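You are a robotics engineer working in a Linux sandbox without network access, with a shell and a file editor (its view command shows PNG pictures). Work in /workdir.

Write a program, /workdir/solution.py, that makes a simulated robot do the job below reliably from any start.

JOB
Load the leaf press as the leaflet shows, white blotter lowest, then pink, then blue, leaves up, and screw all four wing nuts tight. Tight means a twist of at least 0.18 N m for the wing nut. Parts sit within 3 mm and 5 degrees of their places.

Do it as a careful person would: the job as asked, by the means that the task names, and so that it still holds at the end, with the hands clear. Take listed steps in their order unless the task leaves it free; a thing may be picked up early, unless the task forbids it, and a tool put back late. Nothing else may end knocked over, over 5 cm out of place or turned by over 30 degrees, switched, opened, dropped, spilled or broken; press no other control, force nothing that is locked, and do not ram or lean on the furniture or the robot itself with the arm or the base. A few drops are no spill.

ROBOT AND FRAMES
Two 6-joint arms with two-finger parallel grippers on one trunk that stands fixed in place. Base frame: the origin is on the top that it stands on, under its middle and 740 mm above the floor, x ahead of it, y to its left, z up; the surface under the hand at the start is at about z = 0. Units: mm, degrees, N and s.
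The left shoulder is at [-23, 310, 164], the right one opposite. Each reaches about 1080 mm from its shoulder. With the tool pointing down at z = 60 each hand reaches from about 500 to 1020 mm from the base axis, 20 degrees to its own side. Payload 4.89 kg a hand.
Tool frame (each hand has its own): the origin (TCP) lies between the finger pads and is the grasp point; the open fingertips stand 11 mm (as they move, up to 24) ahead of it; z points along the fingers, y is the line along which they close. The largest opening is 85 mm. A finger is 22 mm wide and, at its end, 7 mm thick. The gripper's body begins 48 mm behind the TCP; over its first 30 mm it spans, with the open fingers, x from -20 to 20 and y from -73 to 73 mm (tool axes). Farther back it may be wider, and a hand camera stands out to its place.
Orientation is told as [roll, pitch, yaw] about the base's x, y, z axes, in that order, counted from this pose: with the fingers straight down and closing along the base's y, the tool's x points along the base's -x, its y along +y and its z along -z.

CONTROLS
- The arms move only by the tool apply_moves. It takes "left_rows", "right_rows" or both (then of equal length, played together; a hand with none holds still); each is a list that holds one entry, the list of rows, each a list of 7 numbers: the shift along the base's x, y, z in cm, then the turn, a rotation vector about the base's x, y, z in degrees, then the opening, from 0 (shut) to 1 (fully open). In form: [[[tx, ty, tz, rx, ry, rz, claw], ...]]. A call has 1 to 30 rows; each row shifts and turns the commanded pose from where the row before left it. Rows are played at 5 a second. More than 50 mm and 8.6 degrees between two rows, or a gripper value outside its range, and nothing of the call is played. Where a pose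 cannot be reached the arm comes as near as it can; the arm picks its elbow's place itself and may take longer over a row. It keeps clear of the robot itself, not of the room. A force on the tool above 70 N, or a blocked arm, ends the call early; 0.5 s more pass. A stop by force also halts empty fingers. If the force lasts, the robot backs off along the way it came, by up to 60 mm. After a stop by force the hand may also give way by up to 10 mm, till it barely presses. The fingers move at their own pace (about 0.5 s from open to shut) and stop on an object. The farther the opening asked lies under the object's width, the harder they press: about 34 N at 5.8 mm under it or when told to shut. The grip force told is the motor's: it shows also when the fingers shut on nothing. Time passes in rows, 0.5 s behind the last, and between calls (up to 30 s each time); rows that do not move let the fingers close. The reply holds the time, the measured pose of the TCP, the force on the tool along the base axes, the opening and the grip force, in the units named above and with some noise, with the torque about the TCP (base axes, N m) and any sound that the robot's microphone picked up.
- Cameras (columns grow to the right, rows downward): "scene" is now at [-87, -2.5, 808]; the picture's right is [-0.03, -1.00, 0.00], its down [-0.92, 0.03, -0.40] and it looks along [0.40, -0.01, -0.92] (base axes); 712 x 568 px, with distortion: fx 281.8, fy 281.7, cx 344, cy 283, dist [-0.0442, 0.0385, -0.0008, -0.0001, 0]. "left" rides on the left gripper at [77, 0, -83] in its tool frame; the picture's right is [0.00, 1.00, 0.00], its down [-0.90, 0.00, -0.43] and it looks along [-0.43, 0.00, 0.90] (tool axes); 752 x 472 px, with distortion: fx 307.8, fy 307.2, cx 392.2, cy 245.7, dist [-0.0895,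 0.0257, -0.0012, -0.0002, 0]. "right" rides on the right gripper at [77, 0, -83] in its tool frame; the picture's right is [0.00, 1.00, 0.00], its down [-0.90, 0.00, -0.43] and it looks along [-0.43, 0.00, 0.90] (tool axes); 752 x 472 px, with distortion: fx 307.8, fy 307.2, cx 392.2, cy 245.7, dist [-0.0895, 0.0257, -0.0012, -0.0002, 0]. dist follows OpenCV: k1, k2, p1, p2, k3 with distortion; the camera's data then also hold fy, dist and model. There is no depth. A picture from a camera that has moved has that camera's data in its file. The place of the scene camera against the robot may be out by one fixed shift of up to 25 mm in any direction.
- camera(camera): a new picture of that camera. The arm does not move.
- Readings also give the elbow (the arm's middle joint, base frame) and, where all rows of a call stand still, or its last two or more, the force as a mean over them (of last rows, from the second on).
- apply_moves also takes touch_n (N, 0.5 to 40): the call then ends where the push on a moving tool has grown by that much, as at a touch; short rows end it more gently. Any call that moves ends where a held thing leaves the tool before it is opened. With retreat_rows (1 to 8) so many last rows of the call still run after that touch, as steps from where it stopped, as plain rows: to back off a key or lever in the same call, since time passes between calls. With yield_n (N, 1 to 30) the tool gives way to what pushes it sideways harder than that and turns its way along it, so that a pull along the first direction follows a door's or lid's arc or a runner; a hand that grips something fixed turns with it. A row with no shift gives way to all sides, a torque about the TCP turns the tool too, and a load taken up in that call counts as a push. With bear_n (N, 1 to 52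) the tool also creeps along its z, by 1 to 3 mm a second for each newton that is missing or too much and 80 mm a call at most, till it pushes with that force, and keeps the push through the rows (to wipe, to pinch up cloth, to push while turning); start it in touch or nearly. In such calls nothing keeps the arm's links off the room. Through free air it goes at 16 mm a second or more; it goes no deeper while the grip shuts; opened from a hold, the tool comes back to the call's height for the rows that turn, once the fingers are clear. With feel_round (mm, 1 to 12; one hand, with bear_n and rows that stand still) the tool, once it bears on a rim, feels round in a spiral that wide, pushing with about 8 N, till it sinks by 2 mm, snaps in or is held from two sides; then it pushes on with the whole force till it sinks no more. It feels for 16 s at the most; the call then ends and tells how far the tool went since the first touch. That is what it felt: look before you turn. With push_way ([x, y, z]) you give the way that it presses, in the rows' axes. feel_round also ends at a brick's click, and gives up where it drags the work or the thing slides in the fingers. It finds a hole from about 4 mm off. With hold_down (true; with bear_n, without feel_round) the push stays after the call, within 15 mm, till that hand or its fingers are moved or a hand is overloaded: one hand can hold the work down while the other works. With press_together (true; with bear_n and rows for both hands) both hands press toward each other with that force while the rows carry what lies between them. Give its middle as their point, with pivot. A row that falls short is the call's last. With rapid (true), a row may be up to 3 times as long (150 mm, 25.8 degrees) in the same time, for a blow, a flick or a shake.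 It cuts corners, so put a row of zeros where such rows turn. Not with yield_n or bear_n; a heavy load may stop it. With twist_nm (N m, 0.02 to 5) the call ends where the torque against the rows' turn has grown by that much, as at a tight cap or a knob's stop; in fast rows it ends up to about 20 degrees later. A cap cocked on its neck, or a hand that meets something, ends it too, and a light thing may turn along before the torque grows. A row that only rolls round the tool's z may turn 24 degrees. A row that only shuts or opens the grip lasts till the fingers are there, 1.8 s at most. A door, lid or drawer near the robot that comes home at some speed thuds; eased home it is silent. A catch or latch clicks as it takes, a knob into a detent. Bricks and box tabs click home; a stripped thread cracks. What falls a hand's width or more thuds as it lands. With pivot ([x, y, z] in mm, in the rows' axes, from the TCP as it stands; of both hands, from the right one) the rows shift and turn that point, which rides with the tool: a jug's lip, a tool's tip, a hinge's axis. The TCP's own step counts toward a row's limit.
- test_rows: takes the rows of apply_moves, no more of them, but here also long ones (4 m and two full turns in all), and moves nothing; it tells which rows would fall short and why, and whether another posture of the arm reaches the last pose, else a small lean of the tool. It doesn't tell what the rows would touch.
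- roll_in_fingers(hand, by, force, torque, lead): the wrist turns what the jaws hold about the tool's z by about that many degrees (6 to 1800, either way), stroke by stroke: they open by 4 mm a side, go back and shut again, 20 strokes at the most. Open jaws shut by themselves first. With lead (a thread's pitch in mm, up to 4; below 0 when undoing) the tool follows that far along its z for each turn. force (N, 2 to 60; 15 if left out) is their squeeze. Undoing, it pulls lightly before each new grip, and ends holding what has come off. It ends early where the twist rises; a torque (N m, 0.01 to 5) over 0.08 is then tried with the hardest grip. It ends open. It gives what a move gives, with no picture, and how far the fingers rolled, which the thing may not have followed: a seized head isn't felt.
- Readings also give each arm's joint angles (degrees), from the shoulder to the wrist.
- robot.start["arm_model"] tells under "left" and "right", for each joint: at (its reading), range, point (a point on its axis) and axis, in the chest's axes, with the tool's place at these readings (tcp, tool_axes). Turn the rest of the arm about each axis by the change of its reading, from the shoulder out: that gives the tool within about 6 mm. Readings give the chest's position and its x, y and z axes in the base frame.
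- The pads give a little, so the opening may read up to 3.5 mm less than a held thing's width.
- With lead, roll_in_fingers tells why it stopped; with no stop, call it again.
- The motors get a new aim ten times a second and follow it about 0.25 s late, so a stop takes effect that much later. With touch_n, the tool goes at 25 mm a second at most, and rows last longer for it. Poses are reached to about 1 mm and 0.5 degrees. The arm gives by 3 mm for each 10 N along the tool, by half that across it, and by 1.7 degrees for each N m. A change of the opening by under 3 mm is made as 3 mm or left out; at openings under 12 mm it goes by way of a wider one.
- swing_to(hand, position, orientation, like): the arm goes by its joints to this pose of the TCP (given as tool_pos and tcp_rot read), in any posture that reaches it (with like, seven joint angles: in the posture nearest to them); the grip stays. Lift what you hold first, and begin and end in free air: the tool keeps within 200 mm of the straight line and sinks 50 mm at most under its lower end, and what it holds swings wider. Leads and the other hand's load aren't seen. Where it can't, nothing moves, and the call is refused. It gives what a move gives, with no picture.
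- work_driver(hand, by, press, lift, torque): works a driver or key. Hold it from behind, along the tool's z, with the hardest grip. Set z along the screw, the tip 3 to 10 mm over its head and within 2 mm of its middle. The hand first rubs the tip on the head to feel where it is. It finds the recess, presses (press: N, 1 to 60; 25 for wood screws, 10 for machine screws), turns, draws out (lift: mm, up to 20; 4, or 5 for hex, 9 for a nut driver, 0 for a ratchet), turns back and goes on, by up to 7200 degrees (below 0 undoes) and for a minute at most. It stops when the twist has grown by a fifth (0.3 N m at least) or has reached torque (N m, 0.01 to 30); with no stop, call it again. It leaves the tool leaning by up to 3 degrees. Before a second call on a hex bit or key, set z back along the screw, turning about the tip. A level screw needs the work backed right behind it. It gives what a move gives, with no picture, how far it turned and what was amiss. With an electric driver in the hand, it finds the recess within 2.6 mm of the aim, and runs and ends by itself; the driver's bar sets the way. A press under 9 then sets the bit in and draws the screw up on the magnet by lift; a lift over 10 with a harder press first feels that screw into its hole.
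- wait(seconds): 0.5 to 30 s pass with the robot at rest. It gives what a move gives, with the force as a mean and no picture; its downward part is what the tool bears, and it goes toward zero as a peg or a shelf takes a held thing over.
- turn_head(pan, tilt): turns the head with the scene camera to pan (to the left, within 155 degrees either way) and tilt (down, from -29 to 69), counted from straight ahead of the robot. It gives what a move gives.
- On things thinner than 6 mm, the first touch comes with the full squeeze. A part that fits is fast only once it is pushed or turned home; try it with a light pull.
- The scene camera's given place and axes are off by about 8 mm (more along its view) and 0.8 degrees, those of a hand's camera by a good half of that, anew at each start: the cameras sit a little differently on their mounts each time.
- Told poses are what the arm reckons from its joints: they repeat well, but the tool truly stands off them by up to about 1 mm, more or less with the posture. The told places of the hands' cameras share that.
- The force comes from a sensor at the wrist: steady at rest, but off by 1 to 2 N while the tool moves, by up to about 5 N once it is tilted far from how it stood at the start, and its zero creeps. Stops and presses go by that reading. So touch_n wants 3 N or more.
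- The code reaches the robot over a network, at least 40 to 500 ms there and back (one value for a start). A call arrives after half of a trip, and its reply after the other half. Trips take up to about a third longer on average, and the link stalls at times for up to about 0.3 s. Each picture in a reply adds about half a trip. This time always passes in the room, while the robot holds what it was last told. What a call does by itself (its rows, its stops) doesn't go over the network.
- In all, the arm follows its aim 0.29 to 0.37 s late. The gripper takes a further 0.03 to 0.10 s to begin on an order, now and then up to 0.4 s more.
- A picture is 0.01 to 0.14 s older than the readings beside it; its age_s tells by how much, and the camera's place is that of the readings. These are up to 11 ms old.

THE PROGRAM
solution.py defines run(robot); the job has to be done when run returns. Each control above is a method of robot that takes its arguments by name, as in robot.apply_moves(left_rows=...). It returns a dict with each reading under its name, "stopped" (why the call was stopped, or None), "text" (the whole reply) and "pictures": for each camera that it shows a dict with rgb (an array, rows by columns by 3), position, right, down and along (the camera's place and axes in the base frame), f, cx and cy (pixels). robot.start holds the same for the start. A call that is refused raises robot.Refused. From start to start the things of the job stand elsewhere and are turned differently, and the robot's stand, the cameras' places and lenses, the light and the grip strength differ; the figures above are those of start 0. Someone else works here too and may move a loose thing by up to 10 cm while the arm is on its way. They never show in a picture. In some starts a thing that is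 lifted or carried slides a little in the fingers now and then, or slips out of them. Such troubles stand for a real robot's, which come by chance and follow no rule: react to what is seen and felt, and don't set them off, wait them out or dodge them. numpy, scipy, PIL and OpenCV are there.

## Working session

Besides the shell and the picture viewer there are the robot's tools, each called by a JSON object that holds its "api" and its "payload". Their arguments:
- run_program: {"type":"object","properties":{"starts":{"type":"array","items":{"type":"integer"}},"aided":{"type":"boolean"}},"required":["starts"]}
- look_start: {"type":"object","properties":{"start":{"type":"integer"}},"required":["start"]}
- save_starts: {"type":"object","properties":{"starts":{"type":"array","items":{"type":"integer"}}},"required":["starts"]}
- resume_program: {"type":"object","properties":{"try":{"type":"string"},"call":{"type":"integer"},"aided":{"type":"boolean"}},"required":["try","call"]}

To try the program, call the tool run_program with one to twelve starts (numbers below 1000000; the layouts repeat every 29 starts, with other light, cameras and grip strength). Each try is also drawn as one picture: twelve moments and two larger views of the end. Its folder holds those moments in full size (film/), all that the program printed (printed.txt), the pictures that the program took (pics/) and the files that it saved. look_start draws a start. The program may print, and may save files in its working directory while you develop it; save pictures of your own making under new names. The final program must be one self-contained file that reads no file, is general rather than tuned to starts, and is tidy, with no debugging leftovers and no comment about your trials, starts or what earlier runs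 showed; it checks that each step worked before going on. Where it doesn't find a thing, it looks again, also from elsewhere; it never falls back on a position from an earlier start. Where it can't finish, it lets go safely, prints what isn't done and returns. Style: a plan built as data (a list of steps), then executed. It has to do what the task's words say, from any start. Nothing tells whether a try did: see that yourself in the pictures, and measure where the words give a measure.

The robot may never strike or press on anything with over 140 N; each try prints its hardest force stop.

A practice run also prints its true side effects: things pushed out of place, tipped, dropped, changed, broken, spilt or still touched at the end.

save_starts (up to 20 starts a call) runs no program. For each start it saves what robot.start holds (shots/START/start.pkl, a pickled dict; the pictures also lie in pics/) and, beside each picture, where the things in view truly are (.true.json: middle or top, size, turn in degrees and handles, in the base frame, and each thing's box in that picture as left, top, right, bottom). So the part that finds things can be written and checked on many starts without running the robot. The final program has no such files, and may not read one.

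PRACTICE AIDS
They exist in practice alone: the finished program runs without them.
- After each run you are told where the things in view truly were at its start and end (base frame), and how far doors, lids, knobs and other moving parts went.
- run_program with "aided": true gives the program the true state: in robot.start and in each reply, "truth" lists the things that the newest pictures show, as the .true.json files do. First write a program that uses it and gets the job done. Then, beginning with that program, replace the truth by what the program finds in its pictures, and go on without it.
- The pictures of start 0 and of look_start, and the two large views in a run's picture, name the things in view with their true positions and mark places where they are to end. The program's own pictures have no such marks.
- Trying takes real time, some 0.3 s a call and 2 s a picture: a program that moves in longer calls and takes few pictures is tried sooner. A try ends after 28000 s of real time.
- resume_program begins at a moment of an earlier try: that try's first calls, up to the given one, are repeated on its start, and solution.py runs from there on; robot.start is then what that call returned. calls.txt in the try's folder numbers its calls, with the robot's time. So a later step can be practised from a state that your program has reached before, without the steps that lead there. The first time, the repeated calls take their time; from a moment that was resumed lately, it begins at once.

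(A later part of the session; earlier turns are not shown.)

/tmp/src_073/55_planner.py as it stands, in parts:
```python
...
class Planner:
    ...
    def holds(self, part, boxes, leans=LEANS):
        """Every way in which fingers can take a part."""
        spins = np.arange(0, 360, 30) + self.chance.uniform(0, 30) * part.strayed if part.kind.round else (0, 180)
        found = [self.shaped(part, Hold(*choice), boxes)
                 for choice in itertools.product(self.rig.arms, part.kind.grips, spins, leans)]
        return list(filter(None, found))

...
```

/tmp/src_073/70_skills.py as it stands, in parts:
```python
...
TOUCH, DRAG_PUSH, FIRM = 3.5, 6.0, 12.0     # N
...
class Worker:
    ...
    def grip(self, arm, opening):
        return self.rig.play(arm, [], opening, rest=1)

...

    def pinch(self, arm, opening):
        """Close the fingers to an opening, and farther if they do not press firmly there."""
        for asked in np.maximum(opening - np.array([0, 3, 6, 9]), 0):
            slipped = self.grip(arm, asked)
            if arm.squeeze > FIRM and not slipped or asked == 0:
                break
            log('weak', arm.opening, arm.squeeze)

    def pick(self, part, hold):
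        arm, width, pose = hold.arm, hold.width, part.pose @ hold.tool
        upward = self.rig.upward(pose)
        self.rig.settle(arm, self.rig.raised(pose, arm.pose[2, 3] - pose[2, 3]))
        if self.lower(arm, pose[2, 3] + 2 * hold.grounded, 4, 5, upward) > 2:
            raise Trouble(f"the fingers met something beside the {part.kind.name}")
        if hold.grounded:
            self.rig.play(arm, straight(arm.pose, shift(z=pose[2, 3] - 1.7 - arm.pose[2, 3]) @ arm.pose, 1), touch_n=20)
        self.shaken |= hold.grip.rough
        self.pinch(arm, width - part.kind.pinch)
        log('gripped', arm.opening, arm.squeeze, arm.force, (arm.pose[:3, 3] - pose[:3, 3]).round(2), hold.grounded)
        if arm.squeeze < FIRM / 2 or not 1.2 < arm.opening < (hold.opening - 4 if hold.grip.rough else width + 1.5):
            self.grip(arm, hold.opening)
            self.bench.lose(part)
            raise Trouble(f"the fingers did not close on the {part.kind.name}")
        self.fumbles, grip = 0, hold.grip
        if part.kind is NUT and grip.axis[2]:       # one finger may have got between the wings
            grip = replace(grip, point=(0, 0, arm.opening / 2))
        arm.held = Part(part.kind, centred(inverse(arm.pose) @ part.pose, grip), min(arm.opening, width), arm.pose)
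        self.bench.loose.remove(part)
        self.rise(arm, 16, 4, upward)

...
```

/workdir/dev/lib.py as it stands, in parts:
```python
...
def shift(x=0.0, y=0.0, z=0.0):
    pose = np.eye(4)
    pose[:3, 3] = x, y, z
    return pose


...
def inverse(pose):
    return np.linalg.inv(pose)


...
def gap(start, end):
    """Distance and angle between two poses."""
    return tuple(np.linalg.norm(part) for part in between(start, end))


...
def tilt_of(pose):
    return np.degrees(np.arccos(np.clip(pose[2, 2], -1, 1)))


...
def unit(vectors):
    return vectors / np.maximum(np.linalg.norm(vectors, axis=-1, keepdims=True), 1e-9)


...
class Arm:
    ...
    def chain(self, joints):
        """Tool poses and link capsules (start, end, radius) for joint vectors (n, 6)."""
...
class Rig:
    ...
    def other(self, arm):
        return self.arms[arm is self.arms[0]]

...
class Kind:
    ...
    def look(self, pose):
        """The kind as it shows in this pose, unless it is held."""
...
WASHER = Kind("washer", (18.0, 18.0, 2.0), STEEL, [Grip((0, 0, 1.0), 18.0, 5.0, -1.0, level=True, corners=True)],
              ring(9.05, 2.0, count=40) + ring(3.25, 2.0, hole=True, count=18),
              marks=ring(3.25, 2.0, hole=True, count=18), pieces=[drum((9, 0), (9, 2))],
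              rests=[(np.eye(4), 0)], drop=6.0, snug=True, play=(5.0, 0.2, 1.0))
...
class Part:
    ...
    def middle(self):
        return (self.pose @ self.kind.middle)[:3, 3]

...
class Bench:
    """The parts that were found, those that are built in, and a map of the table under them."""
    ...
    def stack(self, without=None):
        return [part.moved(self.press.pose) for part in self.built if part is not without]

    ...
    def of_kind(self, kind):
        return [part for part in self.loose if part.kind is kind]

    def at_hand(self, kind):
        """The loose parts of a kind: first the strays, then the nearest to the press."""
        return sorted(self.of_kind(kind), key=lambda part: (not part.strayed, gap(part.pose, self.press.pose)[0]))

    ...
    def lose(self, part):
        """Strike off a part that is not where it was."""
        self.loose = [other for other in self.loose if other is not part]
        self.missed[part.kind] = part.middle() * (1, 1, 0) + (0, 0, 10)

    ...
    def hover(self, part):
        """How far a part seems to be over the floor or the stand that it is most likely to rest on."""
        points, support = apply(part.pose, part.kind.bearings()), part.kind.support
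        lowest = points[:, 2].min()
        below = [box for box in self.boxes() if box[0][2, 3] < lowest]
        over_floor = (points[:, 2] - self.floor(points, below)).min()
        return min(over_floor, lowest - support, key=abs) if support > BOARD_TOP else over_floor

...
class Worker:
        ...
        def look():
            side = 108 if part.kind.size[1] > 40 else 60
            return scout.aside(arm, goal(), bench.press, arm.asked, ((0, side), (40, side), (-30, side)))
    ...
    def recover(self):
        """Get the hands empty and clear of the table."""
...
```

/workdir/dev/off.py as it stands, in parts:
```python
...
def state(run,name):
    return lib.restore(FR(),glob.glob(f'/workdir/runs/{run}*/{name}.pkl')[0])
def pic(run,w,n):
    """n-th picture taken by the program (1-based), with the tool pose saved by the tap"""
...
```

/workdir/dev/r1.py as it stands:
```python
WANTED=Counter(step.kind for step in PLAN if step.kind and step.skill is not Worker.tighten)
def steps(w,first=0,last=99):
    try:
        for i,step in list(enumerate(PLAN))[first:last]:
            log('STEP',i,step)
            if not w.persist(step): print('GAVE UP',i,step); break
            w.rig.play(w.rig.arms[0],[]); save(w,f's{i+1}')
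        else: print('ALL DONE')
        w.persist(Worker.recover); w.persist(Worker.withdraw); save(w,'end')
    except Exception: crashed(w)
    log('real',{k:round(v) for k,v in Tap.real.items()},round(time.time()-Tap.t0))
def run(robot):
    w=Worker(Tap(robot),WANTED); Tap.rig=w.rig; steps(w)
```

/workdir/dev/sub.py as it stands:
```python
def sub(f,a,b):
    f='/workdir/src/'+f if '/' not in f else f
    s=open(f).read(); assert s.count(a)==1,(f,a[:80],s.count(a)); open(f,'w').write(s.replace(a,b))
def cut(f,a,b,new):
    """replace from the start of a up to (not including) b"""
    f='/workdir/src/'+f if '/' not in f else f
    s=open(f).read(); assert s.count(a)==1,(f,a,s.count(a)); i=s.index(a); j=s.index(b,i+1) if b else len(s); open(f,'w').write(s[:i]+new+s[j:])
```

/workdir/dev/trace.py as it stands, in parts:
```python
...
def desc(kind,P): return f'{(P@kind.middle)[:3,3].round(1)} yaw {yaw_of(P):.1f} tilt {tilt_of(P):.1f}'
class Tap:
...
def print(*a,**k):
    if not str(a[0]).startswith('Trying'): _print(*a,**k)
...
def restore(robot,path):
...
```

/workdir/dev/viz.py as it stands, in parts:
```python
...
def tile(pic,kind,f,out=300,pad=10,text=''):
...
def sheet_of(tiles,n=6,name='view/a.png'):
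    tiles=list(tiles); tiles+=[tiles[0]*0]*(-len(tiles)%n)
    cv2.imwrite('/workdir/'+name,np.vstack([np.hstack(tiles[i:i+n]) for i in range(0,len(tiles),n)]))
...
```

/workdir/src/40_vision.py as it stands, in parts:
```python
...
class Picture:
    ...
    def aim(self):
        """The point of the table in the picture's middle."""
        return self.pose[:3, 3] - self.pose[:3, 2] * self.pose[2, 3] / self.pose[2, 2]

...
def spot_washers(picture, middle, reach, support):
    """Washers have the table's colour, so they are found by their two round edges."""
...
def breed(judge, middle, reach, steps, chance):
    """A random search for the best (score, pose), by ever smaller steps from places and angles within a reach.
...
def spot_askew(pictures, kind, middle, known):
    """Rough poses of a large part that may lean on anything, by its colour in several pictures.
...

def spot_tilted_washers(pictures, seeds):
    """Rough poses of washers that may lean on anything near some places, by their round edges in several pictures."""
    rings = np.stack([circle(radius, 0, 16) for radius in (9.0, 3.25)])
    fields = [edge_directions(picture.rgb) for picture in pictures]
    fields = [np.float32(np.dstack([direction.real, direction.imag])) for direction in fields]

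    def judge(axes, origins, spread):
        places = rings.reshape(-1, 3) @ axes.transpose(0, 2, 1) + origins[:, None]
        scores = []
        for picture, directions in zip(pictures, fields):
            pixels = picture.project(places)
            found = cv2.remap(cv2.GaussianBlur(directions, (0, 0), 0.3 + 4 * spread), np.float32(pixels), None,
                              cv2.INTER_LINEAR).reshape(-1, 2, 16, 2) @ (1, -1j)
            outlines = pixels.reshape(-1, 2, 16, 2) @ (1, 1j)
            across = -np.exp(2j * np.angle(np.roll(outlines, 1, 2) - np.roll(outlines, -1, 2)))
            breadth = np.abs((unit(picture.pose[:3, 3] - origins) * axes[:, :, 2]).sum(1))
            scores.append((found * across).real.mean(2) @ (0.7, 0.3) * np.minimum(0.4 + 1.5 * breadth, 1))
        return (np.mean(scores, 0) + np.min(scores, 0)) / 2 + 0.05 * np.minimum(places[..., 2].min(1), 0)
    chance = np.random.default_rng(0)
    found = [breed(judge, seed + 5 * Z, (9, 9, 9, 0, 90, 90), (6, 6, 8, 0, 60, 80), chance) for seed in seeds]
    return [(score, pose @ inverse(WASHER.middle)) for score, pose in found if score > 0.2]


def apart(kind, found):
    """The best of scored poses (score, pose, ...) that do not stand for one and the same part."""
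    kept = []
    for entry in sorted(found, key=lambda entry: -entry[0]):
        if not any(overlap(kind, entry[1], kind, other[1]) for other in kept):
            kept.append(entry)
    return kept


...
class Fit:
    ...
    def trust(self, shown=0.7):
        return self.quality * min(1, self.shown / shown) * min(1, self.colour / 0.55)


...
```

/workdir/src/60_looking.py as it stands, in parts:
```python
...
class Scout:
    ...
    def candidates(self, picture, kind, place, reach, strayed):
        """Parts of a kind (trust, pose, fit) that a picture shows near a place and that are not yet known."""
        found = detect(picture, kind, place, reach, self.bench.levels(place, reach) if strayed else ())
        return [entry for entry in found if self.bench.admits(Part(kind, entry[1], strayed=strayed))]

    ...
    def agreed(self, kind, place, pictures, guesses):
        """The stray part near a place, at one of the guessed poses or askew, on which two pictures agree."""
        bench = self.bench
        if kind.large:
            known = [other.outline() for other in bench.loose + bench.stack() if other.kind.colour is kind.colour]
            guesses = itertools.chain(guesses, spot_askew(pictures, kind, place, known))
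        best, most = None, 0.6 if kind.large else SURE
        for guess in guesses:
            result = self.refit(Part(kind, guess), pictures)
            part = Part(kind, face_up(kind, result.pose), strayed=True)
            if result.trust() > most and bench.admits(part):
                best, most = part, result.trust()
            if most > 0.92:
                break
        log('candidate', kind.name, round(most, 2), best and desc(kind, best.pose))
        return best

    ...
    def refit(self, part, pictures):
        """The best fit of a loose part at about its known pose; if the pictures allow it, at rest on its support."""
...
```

```bash
cd /workdir; cat > /tmp/e.py <<'E'
from sub import *
sub('70_skills.py','''    def pinch(self, arm, opening):
        """Close the fingers to an opening, and farther if they do not press firmly there."""
        for asked in np.maximum(opening - np.array([0, 3, 6, 9]), 0):
            slipped = self.grip(arm, asked)
            if arm.squeeze > FIRM and not slipped or asked == 0:
                break
''','''    def pinch(self, arm, opening, least):
        """Close the fingers to an opening, and farther if they do not press firmly there and may yet hold something."""
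        for asked in np.maximum(opening - np.array([0, 3, 6, 9]), 0):
            slipped = self.grip(arm, asked)
            if arm.squeeze > FIRM and not slipped or asked == 0 or arm.opening < least:
                break
''')
sub('70_skills.py','''        self.pinch(arm, width - part.kind.pinch)
''','''        least = width - 4 if part.kind is WASHER else 1.2       # any farther, the fingers would stand it on edge
        self.pinch(arm, width - part.kind.pinch, least)
''')
sub('70_skills.py','''not 1.2 < arm.opening <''','''not least < arm.opening <''')
sub('55_planner.py','''        spins = np.arange(0, 360, 30) + self.chance.uniform(0, 30) * part.strayed if part.kind.round else (0, 180)
''','''        spins = np.arange(0, 360, 30) + self.chance.uniform(0, 30) * part.strayed if part.kind.round else (0, 180)
        if part.kind is WASHER and tilt_of(part.pose) > 10:     # across its level diameter
            spins = np.degrees(np.arctan2(part.pose[2, 1], part.pose[2, 0])) + np.array([0, 180, 12, 192, -12, 168])
''')
sub('60_looking.py','''            guesses = itertools.chain(guesses, spot_askew(pictures, kind, place, known))
''','''            guesses = itertools.chain(guesses, spot_askew(pictures, kind, place, known))
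        elif kind is WASHER:
            known = [other.middle() for other in bench.loose + bench.stack() if other.kind is kind]
            guesses = itertools.chain(guesses, spot_tilted_washers(pictures, place, known))
''')
cut('40_vision.py','def spot_tilted_washers','    rings = np.stack','''def spot_tilted_washers(pictures, middle, known):
    """Rough poses of washers that may lean on anything near a place, by their round edges in several pictures.

    known: the places of other washers.
    """
''')
cut('40_vision.py','''    found = [breed(judge, seed + 5''','''

def apart''','''    spots = [entry for picture in pictures for entry in spot_washers(picture, middle, 120, 10)]
    seeds = [pose[:3, 3] for _, pose in apart(WASHER, spots)]
    for seed in [middle, *(seed for seed in seeds if all(np.linalg.norm(seed - other) > 12 for other in known))][:7]:
        score, pose = breed(judge, seed + 3 * Z, (9, 9, 9, 0, 90, 90), (6, 6, 8, 0, 60, 80), chance)
        if score > 0.2:
            yield pose @ inverse(WASHER.middle)
''')
E
dev/py /tmp/e.py; dev/build.sh dev/trace.py dev/r1.py
cat > /tmp/v.py <<'E'
from off import *
w=state('073_start47','s17')
print([desc(p.kind,p.pose) for p in w.bench.loose])
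lib.log=lambda *a:None
for n in list(range(104,113))+list(range(116,127))+list(range(171,420,3)):
    P=[pic('073_start47',w,k) for k in (n,n-1)]
    pl=np.array((190,521,10.)) if n<130 else P[0].aim()*(1,1,0)+(0,0,10)
    t=time.time(); G=[]
    for p in P:
        for _,pose,_ in w.scout.candidates(p,WASHER,pl,170,True): G+=[pose] if all(max(gap(pose,o))>5 for o in G) else []
    if n<130:
        keep=w.bench.loose; w.bench.loose=keep+[Part(WASHER,shift(*q)) for q in ((194.9,572,14),(200,622,14),(205.4,671.6,14))]
    r=w.scout.agreed(WASHER,pl,P,G)
    if n<130: w.bench.loose=keep
    tr=r and w.scout.refit(r,P).trust()
    print(n,pl.round(),len(G),r and desc(WASHER,r.pose),tr and round(tr,2),'%.1fs'%(time.time()-t),flush=True)
E
timeout 550 dev/py /tmp/v.py
```

```text
['[148.3  46.    6.9] yaw -86.6 tilt 88.5', '[303.6  27.5  13.1] yaw -171.6 tilt 87.7', '[310.5 -21.2  12.7] yaw -122.0 tilt 89.9', '[192.9 -43.2  12.7] yaw -86.1 tilt 90.0']
104 [190. 521.  10.] 16 [188.9 524.5  18. ] yaw -89.1 tilt 26.5 0.9 3.2s
105 [190. 521.  10.] 19 [188.9 524.4  17.9] yaw -77.6 tilt 26.7 0.81 3.7s
106 [190. 521.  10.] 15 [189.  524.1  18.6] yaw -78.0 tilt 26.8 0.91 3.3s
107 [190. 521.  10.] 7 None None 2.4s
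108 [190. 521.  10.] 11 None None 2.5s
109 [190. 521.  10.] 14 [189.1 524.5  17.6] yaw -84.2 tilt 21.9 0.91 3.3s
110 [190. 521.  10.] 14 [188.4 524.2  16.9] yaw -87.9 tilt 22.1 1.0 2.4s
111 [190. 521.  10.] 16 [188.7 524.3  17.5] yaw -79.3 tilt 24.1 0.91 2.5s
112 [190. 521.  10.] 9 None None 2.4s
116 [190. 521.  10.] 16 [188.6 530.6  13.1] yaw 91.3 tilt 45.0 0.88 3.3s
117 [190. 521.  10.] 13 [236.8 438.9  14.2] yaw 76.9 tilt 58.7 0.96 3.0s
118 [190. 521.  10.] 10 [188.4 530.5  13. ] yaw 85.9 tilt 44.5 0.92 2.0s
119 [190. 521.  10.] 11 None None 2.7s
120 [190. 521.  10.] 11 None None 2.6s
121 [190. 521.  10.] 19 [188.5 530.8  12.9] yaw 98.3 tilt 43.9 0.81 3.5s
122 [190. 521.  10.] 17 [188.7 530.7  13. ] yaw -83.9 tilt 45.2 0.96 2.6s
123 [190. 521.  10.] 13 [188.6 530.7  13.1] yaw 99.7 tilt 47.6 0.89 3.1s
124 [190. 521.  10.] 11 [188.5 530.5  12.9] yaw -81.5 tilt 45.6 0.9 3.0s
125 [190. 521.  10.] 11 [188.7 530.6  12.8] yaw -79.8 tilt 45.0 0.88 3.0s
126 [190. 521.  10.] 13 [188.8 530.7  12.9] yaw 97.5 tilt 45.3 0.93 2.4s
171 [146.  81.  10.] 5 None None 1.2s
174 [472. 319.  10.] 4 None None 2.9s
177 [166. 771.  10.] 3 [256.2 694.    6.5] yaw -95.7 tilt 97.5 0.71 1.2s
180 [ 197. -236.   10.] 2 None None 0.7s
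183 [ 430. -603.   10.] 0 None None 1.1s
186 [ 121. -113.   10.] 12 None None 2.2s
189 [191. -13.  10.] 12 None None 2.7s
192 [145. 108.  10.] 12 None None 2.0s
195 [369. -13.  10.] 1 None None 1.1s
198 [ 185. -671.   10.] 0 None None 1.5s
201 [376. 318.  10.] 4 [391.3 269.2  27.3] yaw 37.8 tilt 83.1 0.75 3.6s
204 [236. 552.  10.] 10 [188.7 530.5  13. ] yaw 89.0 tilt 45.3 0.95 2.0s
207 [395. 211.  10.] 2 None None 2.4s
210 [355. 230.  10.] 3 None None 3.5s
213 [359. 219.  10.] 4 None None 3.5s
216 [449. 179.  10.] 8 None None 3.5s
219 [258. 488.  10.] 6 None None 3.5s
222 [ 103. -235.   10.] 1 None None 0.6s
225 [ 286. -294.   10.] 0 None None 0.5s
228 [ 405. -732.   10.] 0 None None 1.1s
231 [145. 497.  10.] 9 [188.6 530.6  12.8] yaw 83.4 tilt 44.9 0.96 1.9s
234 [440. 274.  10.] 6 [379.7 281.   14.6] yaw -143.1 tilt 90.3 0.7 3.8s
237 [351. 402.  10.] 13 None None 4.3s
240 [97. 81. 10.] 4 None None 1.5s
243 [445. 289.  10.] 6 None None 3.4s
246 [192. 739.  10.] 1 None None 1.3s
249 [ 196. -236.   10.] 0 None None 0.5s
252 [ 430. -603.   10.] 0 None None 1.0s
255 [139. 493.  10.] 8 [188.6 530.5  13. ] yaw 88.3 tilt 45.7 0.91 2.8s
258 [363.  43.  10.] 4 None None 3.3s
261 [144. 483.  10.] 9 [188.3 530.6  13.1] yaw -89.0 tilt 45.1 0.96 1.8s
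264 [159. 132.  10.] 3 None None 1.5s
267 [350. 651.  10.] 23 None None 3.5s
270 [377. -20.  10.] 0 None None 1.6s
273 [ 174. -675.   10.] 0 None None 1.5s
276 [202. 482.  10.] 15 [188.8 530.7  13. ] yaw 95.7 tilt 46.0 0.91 3.4s
279 [  2. 503.  10.] 4 None None 1.5s
282 [408.  30.  10.] 0 None None 2.5s
285 [244. 105.  10.] 5 None None 2.9s
288 [448. 429.  10.] 2 None None 2.3s
291 [124. 638.  10.] 6 None None 1.8s
294 [ 445. -164.   10.] 4 None None 1.8s
297 [ 255. -492.   10.] 0 None None 0.8s
300 [232. 557.  10.] 8 None None 1.9s
303 [153. 584.  10.] 3 None None 1.4s
306 [105. 507.  10.] 2 None None 1.0s
309 [172. 539.  10.] 10 None None 2.8s
312 [158. 566.  10.] 13 None None 3.0s
315 [136.  31.  10.] 0 None None 1.0s
318 [464. 298.  10.] 7 None None 3.1s
321 [186. 759.  10.] 2 None None 1.1s
324 [ 196. -236.   10.] 1 None None 0.5s
327 [ 430. -604.   10.] 0 None None 1.7s
330 [146. 449.  10.] 13 None None 3.2s
333 [190. 256.  10.] 9 None None 3.1s
336 [159. 133.  10.] 3 None None 1.4s
339 [350. 650.  10.] 19 None None 3.5s
342 [378. -22.  10.] 2 None None 1.8s
345 [ 174. -674.   10.] 0 None None 2.0s
348 [152. 495.  10.] 18 None None 3.7s
351 [500. -77.  10.] 2 None None 1.4s
354 [209.  63.  10.] 12 None None 3.4s
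357 [244. 104.  10.] 5 None None 3.5s
360 [447. 429.  10.] 3 None None 2.7s
363 [123. 637.  10.] 7 None None 2.2s
366 [ 447. -164.   10.] 3 None None 1.9s
369 [ 255. -492.   10.] 0 None None 0.9s
372 [289. 189.  10.] 5 None None 2.6s
375 [363. 211.  10.] 10 None None 5.2s
378 [182. 534.  10.] 11 None None 2.7s
381 [372. 281.  10.] 1 None None 3.2s
384 [209. 247.  10.] 3 None None 3.4s
387 [426. 620.  10.] 2 None None 1.3s
390 [325. -43.  10.] 2 None None 1.5s
393 [ 289. -523.   10.] 0 None None 0.7s
396 [147. 484.  10.] 8 None None 2.0s
399 [ -9. -86.  10.] 2 None None 1.3s
402 [357. 218.  10.] 0 None None 2.7s
405 [375. 330.  10.] 9 [391.1 270.6  24.6] yaw 42.6 tilt 77.1 0.75 4.6s
408 [149. -84.  10.] 4 None None 1.3s
411 [ 343. -651.   10.] 0 None None 1.9s
414 [ 71. 500.  10.] 13 None None 3.1s
417 [435. 310.  10.] 4 None None 4.3s
```

```bash
cd /workdir; cat > /tmp/v2.py <<'E'
from off import *
w=state('073_start47','s17')
lib.log=lambda *a:None
T=[]
for n,pl in ((117,(190,521,10.)),(177,(166,771,10.)),(201,(376,318,10.)),(122,(190,521,10.)),(110,(190,521,10.))):
    P=[pic('073_start47',w,k) for k in (n,n-1)]; pl=np.array(pl)
    keep=w.bench.loose
    if n<130: w.bench.loose=keep+[Part(WASHER,shift(*q)) for q in ((194.9,572,14),(200,622,14),(205.4,671.6,14))]
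    r=w.scout.agreed(WASHER,pl,P,[]); w.bench.loose=keep
    if not r: continue
    f=w.scout.refit(r,P)
    print(n,desc(WASHER,f.pose),f.quality,f.shown,f.colour,[round(unit(p.pose[:3,3]-f.pose[:3,3])@f.pose[:3,2],2) for p in P],[s.weights.mean().round(2) for s in f.sightings],w.bench.hover(r))
    T+=[tile(p,WASHER.look(f.pose),f,300,text=str(n)) for p in P]
print(sheet_of(T,4))
E
dev/py /tmp/v2.py; ls -t view | head -3
```

```text
117 [236.1 436.5  10.2] yaw 76.2 tilt 58.7 0.9565217391304348 1.0 0.707101680643094 [np.float64(-0.02), np.float64(0.02)] [np.float64(0.88), np.float64(0.95)] -0.008952240245146292
122 [188.7 530.7  13. ] yaw -83.5 tilt 45.2 0.9565217391304348 1.0 0.846055450992525 [np.float64(0.87), np.float64(0.61)] [np.float64(0.98), np.float64(0.87)] -0.10154505095676836
110 [188.4 524.2  16.9] yaw -88.2 tilt 22.2 1.0 1.0 0.9671329346523578 [np.float64(0.86), np.float64(0.53)] [np.float64(0.97), np.float64(0.97)] -1.3771067967509047
None
a.png
last.png
b35.png
```

View /workdir/view/a.png

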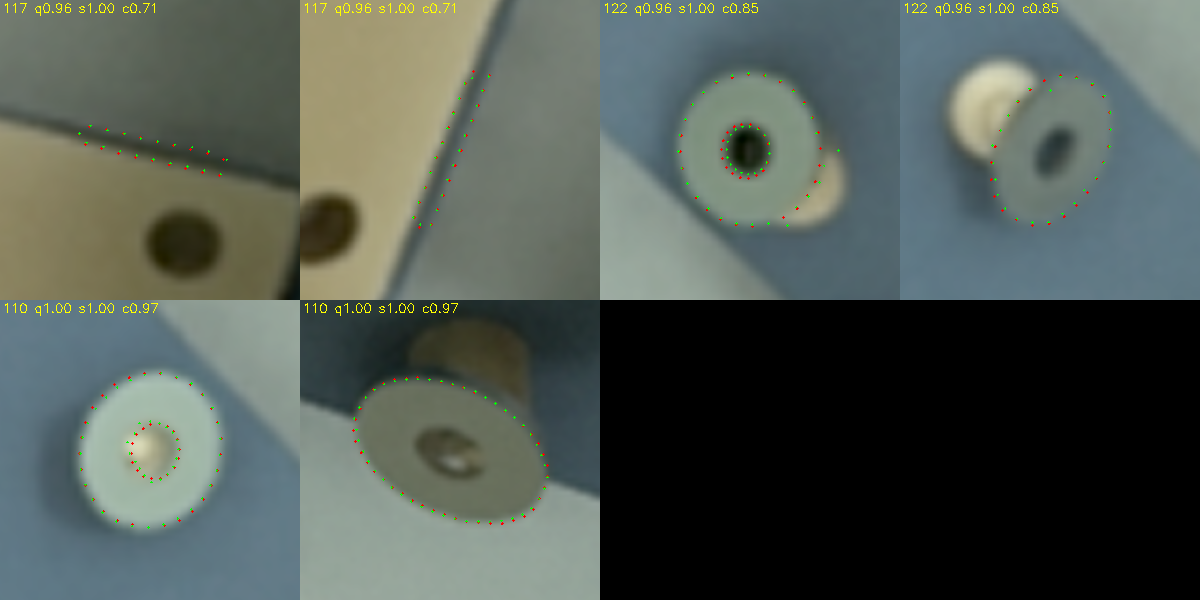

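```bash
cd /workdir; cat > /tmp/e.py <<'E'
from sub import *
sub('40_vision.py','''np.minimum(0.4 + 1.5 * breadth, 1))''','''np.clip(3 * breadth - 0.4, 0, 1))''')
sub('40_vision.py','''(9, 9, 9, 0, 90, 90)''','''(9, 9, 9, 0, 70, 180)''')
E
dev/py /tmp/e.py; dev/build.sh dev/trace.py dev/r1.py; sed -i 's/range(171,420,3)/range(171,520,3)/' /tmp/v.py;  timeout 570 dev/py /tmp/v.py | grep -v "None None"
```

```text
['[148.3  46.    6.9] yaw -86.6 tilt 88.5', '[303.6  27.5  13.1] yaw -171.6 tilt 87.7', '[310.5 -21.2  12.7] yaw -122.0 tilt 89.9', '[192.9 -43.2  12.7] yaw -86.1 tilt 90.0']
104 [190. 521.  10.] 16 [188.9 524.5  18. ] yaw -92.8 tilt 26.5 0.98 4.0s
105 [190. 521.  10.] 19 [188.9 524.4  17.8] yaw 103.3 tilt 26.7 0.88 6.2s
106 [190. 521.  10.] 15 [189.  524.1  18.6] yaw -77.7 tilt 26.8 0.91 5.7s
109 [190. 521.  10.] 14 [189.1 524.5  17.6] yaw 95.7 tilt 21.9 0.91 4.0s
110 [190. 521.  10.] 14 [188.4 524.2  16.9] yaw -88.5 tilt 22.0 1.0 2.8s
111 [190. 521.  10.] 16 [188.7 524.3  17.6] yaw -80.0 tilt 24.3 0.91 2.8s
116 [190. 521.  10.] 16 [188.6 530.6  13.1] yaw -89.7 tilt 45.0 0.88 3.7s
117 [190. 521.  10.] 13 [188.4 530.5  13.1] yaw 88.2 tilt 44.7 0.88 4.0s
118 [190. 521.  10.] 10 [188.4 530.5  13. ] yaw 84.7 tilt 44.6 0.93 2.3s
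121 [190. 521.  10.] 19 [188.5 530.8  12.9] yaw -81.6 tilt 43.9 0.81 4.7s
122 [190. 521.  10.] 17 [188.7 530.7  13. ] yaw 96.0 tilt 45.2 0.96 4.2s
123 [190. 521.  10.] 13 [188.6 530.6  13.1] yaw 98.6 tilt 47.5 0.91 4.9s
124 [190. 521.  10.] 11 [188.5 530.5  12.9] yaw -82.1 tilt 45.6 0.9 4.5s
125 [190. 521.  10.] 11 [188.7 530.6  12.8] yaw -79.2 tilt 45.1 0.88 3.4s
126 [190. 521.  10.] 13 [188.8 530.7  12.9] yaw 99.0 tilt 45.4 0.9 3.4s
204 [236. 552.  10.] 10 [188.7 530.5  13. ] yaw 89.3 tilt 45.3 0.95 2.4s
231 [145. 497.  10.] 9 [188.6 530.6  12.8] yaw -96.6 tilt 44.9 0.94 2.1s
255 [139. 493.  10.] 8 [188.6 530.5  13. ] yaw 88.5 tilt 45.8 0.91 2.9s
261 [144. 483.  10.] 9 [188.3 530.6  13.1] yaw 91.1 tilt 45.1 0.96 2.0s
276 [202. 482.  10.] 15 [188.8 530.7  13. ] yaw 96.4 tilt 46.0 0.91 3.4s
405 [375. 330.  10.] 9 [391.5 270.9  23.1] yaw -163.2 tilt 76.3 0.62 7.6s
441 [148. 469.  10.] 10 [122.5 531.6   8.8] yaw -25.6 tilt 71.9 0.85 3.9s
465 [150. 466.  10.] 7 [121.1 532.1   3.9] yaw -62.0 tilt 70.5 0.72 5.3s
```

```bash
cd /workdir; cat > /tmp/v3.py <<'E'
from off import *
w=state('073_start47','s17')
lib.log=lambda *a:None
ob=lib.breed
def br(*a):
    s,p=ob(*a); S.append((round(float(s),2),p[:3,3].round(),round(tilt_of(p)))); return s,p
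lib.breed=br
for n in (104,105,106,109,111,116,117,121,123,204,231,405,441,465,201,234,177):
    P=[pic('073_start47',w,k) for k in (n,n-1)]
    pl=np.array((190,521,10.)) if n<130 else P[0].aim()*(1,1,0)+(0,0,10)
    S=[]; list(lib.spot_tilted_washers(P,pl,[np.array(q) for q in ((194.9,572,14),(200,622,14),(205.4,671.6,14))]+[p.middle() for p in w.bench.stack() if p.kind is WASHER]))
    print(n,*sorted(S,key=lambda e:-e[0])[:4])
E
dev/py /tmp/v3.py
```

```text
104 (0.87, array([189., 525.,  17.]), 16) (0.87, array([189., 525.,  17.]), 17) (0.51, array([108., 465.,  26.]), 12) (0.46, array([231., 449.,  13.]), 19)
105 (0.86, array([188., 525.,  17.]), 14) (0.86, array([188., 525.,  17.]), 15) (0.47, array([108., 465.,  25.]), 14) (0.41, array([283., 475.,   4.]), 25)
106 (0.84, array([189., 524.,  19.]), 14) (0.84, array([189., 524.,  19.]), 14) (0.49, array([108., 465.,  24.]), 23) (0.44, array([271., 554.,  13.]), 38)
109 (0.89, array([189., 524.,  17.]), 22) (0.89, array([189., 524.,  17.]), 22) (0.39, array([228., 444.,  12.]), 12) (0.35, array([156., 449.,   2.]), 13)
111 (0.83, array([189., 525.,  17.]), 14) (0.83, array([188., 524.,  17.]), 15) (0.48, array([107., 466.,  31.]), 41) (0.46, array([228., 450.,  13.]), 18)
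116 (0.8, array([189., 531.,  14.]), 47) (0.8, array([189., 531.,  13.]), 47) (0.48, array([104., 464.,  23.]), 24) (0.41, array([274., 553.,  13.]), 44)
117 (0.81, array([188., 531.,  12.]), 47) (0.81, array([188., 531.,  12.]), 48) (0.46, array([273., 552.,   7.]), 45) (0.45, array([100., 461.,  17.]), 15)
121 (0.79, array([188., 531.,  12.]), 41) (0.79, array([188., 531.,  12.]), 41) (0.44, array([ 99., 459.,  24.]), 49) (0.4, array([279., 470.,  14.]), 24)
123 (0.91, array([188., 531.,  12.]), 49) (0.91, array([188., 531.,  12.]), 51) (0.47, array([252., 554.,  10.]), 40) (0.45, array([270., 553.,  15.]), 40)
204 (0.9, array([189., 531.,  13.]), 40) (0.48, array([262., 652.,  12.]), 36) (0.44, array([232., 447.,   7.]), 32) (0.43, array([248., 557.,  14.]), 55)
231 (0.89, array([189., 531.,  13.]), 46) (0.45, array([100., 448.,  13.]), 67) (0.43, array([227., 451.,  17.]), 18) (0.41, array([247., 556.,  11.]), 40)
405 (0.46, array([251., 263.,   8.]), 55) (0.45, array([347., 449.,  11.]), 40) (0.44, array([391., 270.,  24.]), 64) (0.39, array([390., 236.,  22.]), 37)
441 (0.56, array([190., 520.,   7.]), 39) (0.55, array([121., 532.,   9.]), 66) (0.53, array([104., 465.,  23.]), 44) (0.47, array([251., 550.,  18.]), 74)
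465 (0.56, array([190., 521.,   6.]), 40) (0.55, array([122., 533.,   8.]), 63) (0.53, array([103., 465.,  23.]), 37) (0.45, array([253., 553.,  13.]), 45)
201 (0.44, array([438., 431.,  20.]), 74) (0.4, array([313., 318.,  25.]), 20) (0.4, array([393., 235.,  25.]), 20) (0.37, array([390., 271.,  23.]), 63)
234 (0.35, array([331., 194.,   7.]), 55) (0.33, array([395., 221.,  31.]), 20) (0.32, array([372., 241.,   5.]), 35) (0.31, array([379., 271.,   8.]), 50)
177 (0.18, array([276., 693.,  10.]), 68) (0.02, array([175., 780.,  21.]), 10)
```

```bash
cd /workdir; sed -i 's/        if score > 0.2:\n            yield/X/' src/40_vision.py; cat > /tmp/e.py <<'E'
from sub import *
sub('40_vision.py','''        if score > 0.2:
            yield pose @''','''        if score > 0.5:
            yield pose @''')
E
dev/py /tmp/e.py
cat > dev/rw.py <<'E'
ATTEMPTS=8
def run(robot):
    w=restore(Tap(robot),glob.glob('/workdir/runs/%s*/s%d.pkl'%(FROM,STEP0))[0])
    p=min(w.bench.of_kind(WASHER),key=lambda p:np.linalg.norm(p.middle()-(190,522,15))); w.bench.lose(p)
    for q in w.bench.of_kind(WASHER): q.keep=True
    w.bench.at_hand=lambda kind:[q for q in Bench.at_hand(w.bench,kind) if q.strayed]
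    for a in w.rig.arms: a.parking=None; a.asked=a.opening
    w.recover(); steps(w,STEP0,STEP1)
E
dev/res.sh 073_start47 14 15 dev/rw.py; sed -n '472,476p;522,526p' runs/073_start47/calls.txt | cut -c1-150
```

```text
463 p100 820s saved s14
runs/073_start47
472 835.6 s apply_moves
473 836.9 s apply_moves
474 838.4 s apply_moves
475 838.8 s test_rows
476 844.3 s apply_moves
522 939.8 s apply_moves
523 941.7 s apply_moves
524 944.1 s apply_moves
525 945.5 s apply_moves
526 946.9 s apply_moves
```

{"api": "resume_program", "payload": {"try": "073_start47", "call": 473}}

```text
start 47: the program ran to its end; ended at 911 s after 42 calls; force stops 0; side effects: none; picture: runs/074_start47/film.png
truly, at the start (base frame, mm): leaf press base middle [326.0, 259.0, 34.0], turned 133.0 degrees; end stop middle [276.0, 472.0, 29.0], turned -96.0 degrees; end stop middle [230.0, 453.0, 29.0], turned -96.0 degrees; ivy blotter middle [393.0, 457.0, 16.0], turned -6.0 degrees; drying card middle [425.0, -158.0, 16.0], turned 0.0 degrees; fern blotter middle [412.0, 632.0, 16.0], turned -6.0 degrees; drying card middle [425.0, 18.0, 16.0], turned 0.0 degrees; willow blotter middle [403.0, 545.0, 16.0], turned -6.0 degrees; drying card middle [425.0, -70.0, 16.0], turned 0.0 degrees; pressing plate middle [266.0, 602.0, 19.0], turned -96.0 degrees; clamp batten middle [257.0, -210.0, 11.0], turned -57.0 degrees; clamp batten middle [72.0, -101.0, 6.0], turned -62.0 degrees; wide washer middle [205.0, 672.0, 15.0], turned -96.0 degrees; wide washer middle [200.0, 622.0, 15.0], turned -96.0 degrees; wide washer middle [194.0, 572.0, 15.0], turned -96.0 degrees; wide washer middle [189.0, 522.0, 15.0], turned -96.0 degrees
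truly, at the end (base frame, mm): leaf press base middle [326.0, 259.0, 34.0], turned 133.0 degrees; end stop middle [386.0, 196.0, 25.0], turned 96.0 degrees; end stop middle [267.0, 321.0, 25.0], turned -146.0 degrees; drying card middle [327.0, 259.0, 32.0], turned 134.0 degrees; drying card middle [326.0, 259.0, 19.0], turned 134.0 degrees; willow blotter middle [326.0, 259.0, 29.0], turned -46.0 degrees; drying card middle [327.0, 258.0, 26.0], turned 134.0 degrees; pressing plate middle [326.0, 259.0, 39.0], turned -47.0 degrees; clamp batten middle [360.0, 223.0, 49.0], turned 43.0 degrees; clamp batten middle [292.0, 295.0, 49.0], turned -136.0 degrees; wide washer middle [205.0, 672.0, 15.0], turned -96.0 degrees; wide washer middle [200.0, 622.0, 15.0], turned -96.0 degrees; wide washer middle [268.0, 273.0, 56.0], turned 144.0 degrees; wing nut middle [309.0, -23.0, 12.0], turned -122.0 degrees; wing nut middle [301.0, 28.0, 12.0], turned -26.0 degrees; wing nut middle [147.0, 46.0, 7.0], turned -69.0 degrees
ALL DONE
```

```bash
cd /workdir; cut -c1-170 runs/074_start47/log.txt | grep -v "refit\| press "
```

```text
464 p0 STEP 14 place: washer at (50.0, 33.0), 56 mm up
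472 p2 candidate washer 1.0 [188.7 524.5 17.5] yaw -89.0 tilt 25.3
475 p3 move [188.7 524.5 17.5] yaw -89.0 tilt 25.3 left 50 False 0 0
480 p4 seen 1 [188. 524.9 18.2] yaw -87.0 tilt 19.5 q 1.00 s 1.00 c 1.00
483 p5 seen 2 [188.5 524.8 17.7] yaw -86.8 tilt 21.0 q 1.00 s 1.00 c 0.99
486 p5 gripped 16.7 17.3 [1.2 2.9 0.9] [-0.9 0.1 0.7] False
490 p6 held [-1.6 0.8 -0. 0.9 -0. 0.] 0.92 [0.3 0.8 2.1 -1. -0. -0.] 0.94
493 p7 held [-0.2 0. -0. 0.5 -0. -0.] 0.98 [0.1 0.1 0.3 -0.5 -0. -0.] 0.97
494 p7 lined [0.1 -0.1 -0.3] [0.2 1.2 -0.2]
497 p8 held [0. 0.1 0. 0.5 -0. 0.] 0.83 [0.3 0.1 -0.4 -0.6 -0. -0.] 0.88
498 p8 sunk -0.5 drop 3.7
502 p9 placed [50.7 32.6 58.] yaw -0.0 tilt 0.1 q 0.93 s 1.00 c 1.00
503 p9 906s saved s15
505 p9 911s saved end
505 p9 real {'apply_moves': 22, 'test_rows': 3, 'camera': 8} 311
```

{"api": "resume_program", "payload": {"try": "073_start47", "call": 524}}

```text
start 47: the program ran to its end; ended at 1015 s after 44 calls; force stops 0; side effects: none; picture: runs/075_start47/film.png
truly, at the start (base frame, mm): leaf press base middle [326.0, 259.0, 34.0], turned 133.0 degrees; end stop middle [276.0, 472.0, 29.0], turned -96.0 degrees; end stop middle [230.0, 453.0, 29.0], turned -96.0 degrees; ivy blotter middle [393.0, 457.0, 16.0], turned -6.0 degrees; drying card middle [425.0, -158.0, 16.0], turned 0.0 degrees; fern blotter middle [412.0, 632.0, 16.0], turned -6.0 degrees; drying card middle [425.0, 18.0, 16.0], turned 0.0 degrees; willow blotter middle [403.0, 545.0, 16.0], turned -6.0 degrees; drying card middle [425.0, -70.0, 16.0], turned 0.0 degrees; pressing plate middle [266.0, 602.0, 19.0], turned -96.0 degrees; clamp batten middle [257.0, -210.0, 11.0], turned -57.0 degrees; clamp batten middle [72.0, -101.0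, 6.0], turned -62.0 degrees; wide washer middle [205.0, 672.0, 15.0], turned -96.0 degrees; wide washer middle [200.0, 622.0, 15.0], turned -96.0 degrees; wide washer middle [194.0, 572.0, 15.0], turned -96.0 degrees; wide washer middle [189.0, 522.0, 15.0], turned -96.0 degrees
truly, at the end (base frame, mm): leaf press base middle [326.0, 259.0, 34.0], turned 133.0 degrees; end stop middle [386.0, 196.0, 25.0], turned 96.0 degrees; end stop middle [267.0, 321.0, 25.0], turned -146.0 degrees; drying card middle [327.0, 259.0, 32.0], turned 134.0 degrees; drying card middle [326.0, 259.0, 19.0], turned 134.0 degrees; willow blotter middle [326.0, 259.0, 29.0], turned -46.0 degrees; drying card middle [327.0, 258.0, 26.0], turned 134.0 degrees; pressing plate middle [326.0, 259.0, 39.0], turned -47.0 degrees; clamp batten middle [360.0, 223.0, 49.0], turned 43.0 degrees; clamp batten middle [292.0, 295.0, 49.0], turned -136.0 degrees; wide washer middle [205.0, 672.0, 15.0], turned -96.0 degrees; wide washer middle [200.0, 622.0, 15.0], turned -96.0 degrees; wide washer middle [267.0, 272.0, 56.0], turned -83.0 degrees; wing nut middle [309.0, -23.0, 12.0], turned -122.0 degrees; wing nut middle [301.0, 28.0, 12.0], turned -26.0 degrees; wing nut middle [147.0, 46.0, 7.0], turned -69.0 degrees
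ALL DONE
```

```bash
cd /workdir; cut -c1-170 runs/075_start47/log.txt | grep -v "refit\| press "; cp -r src /tmp/src_075
```

```text
465 p0 STEP 14 place: washer at (50.0, 33.0), 56 mm up
473 p2 candidate washer 0.84 [188.5 530.4 13.1] yaw 87.3 tilt 45.7
476 p3 move [188.5 530.4 13.1] yaw 87.3 tilt 45.7 left 50 False 0 0
481 p4 seen 1 [188.3 531.1 13.2] yaw 86.1 tilt 46.5 q 0.96 s 1.00 c 0.83
484 p5 seen 2 [188.5 530.6 12.8] yaw 86.5 tilt 43.5 q 0.89 s 1.00 c 0.83
487 p5 gripped 18.0 16.0 [1. 2.5 0.1] [-0.4 0.5 -0.3] False
491 p6 held [-0.5 -0.8 -0. 2.1 -0. -0.] 0.76 [0.2 -0.7 0.5 -2.5 -0. -0.] 0.82
494 p7 held [-0. 0.5 0. -0.9 -0. 0.] 0.91 [0. 0.5 -0. 0.9 -0. 0.] 0.91
496 p7 lined [-0.1 0.2 -0.] [-0.1 0.1 -0.1]
499 p8 held [-0.4 0.7 -0. 0. -0. -0.] 0.88 [0.2 0.7 0.2 -0. -0. 0.] 0.88
500 p8 sunk -0.9 drop 3.4
504 p9 placed [50.2 33.6 56.3] yaw -0.0 tilt 0.4 q 0.91 s 1.00 c 0.95
505 p9 1010s saved s15
507 p9 1015s saved end
507 p9 real {'apply_moves': 22, 'test_rows': 2, 'camera': 7} 70
```

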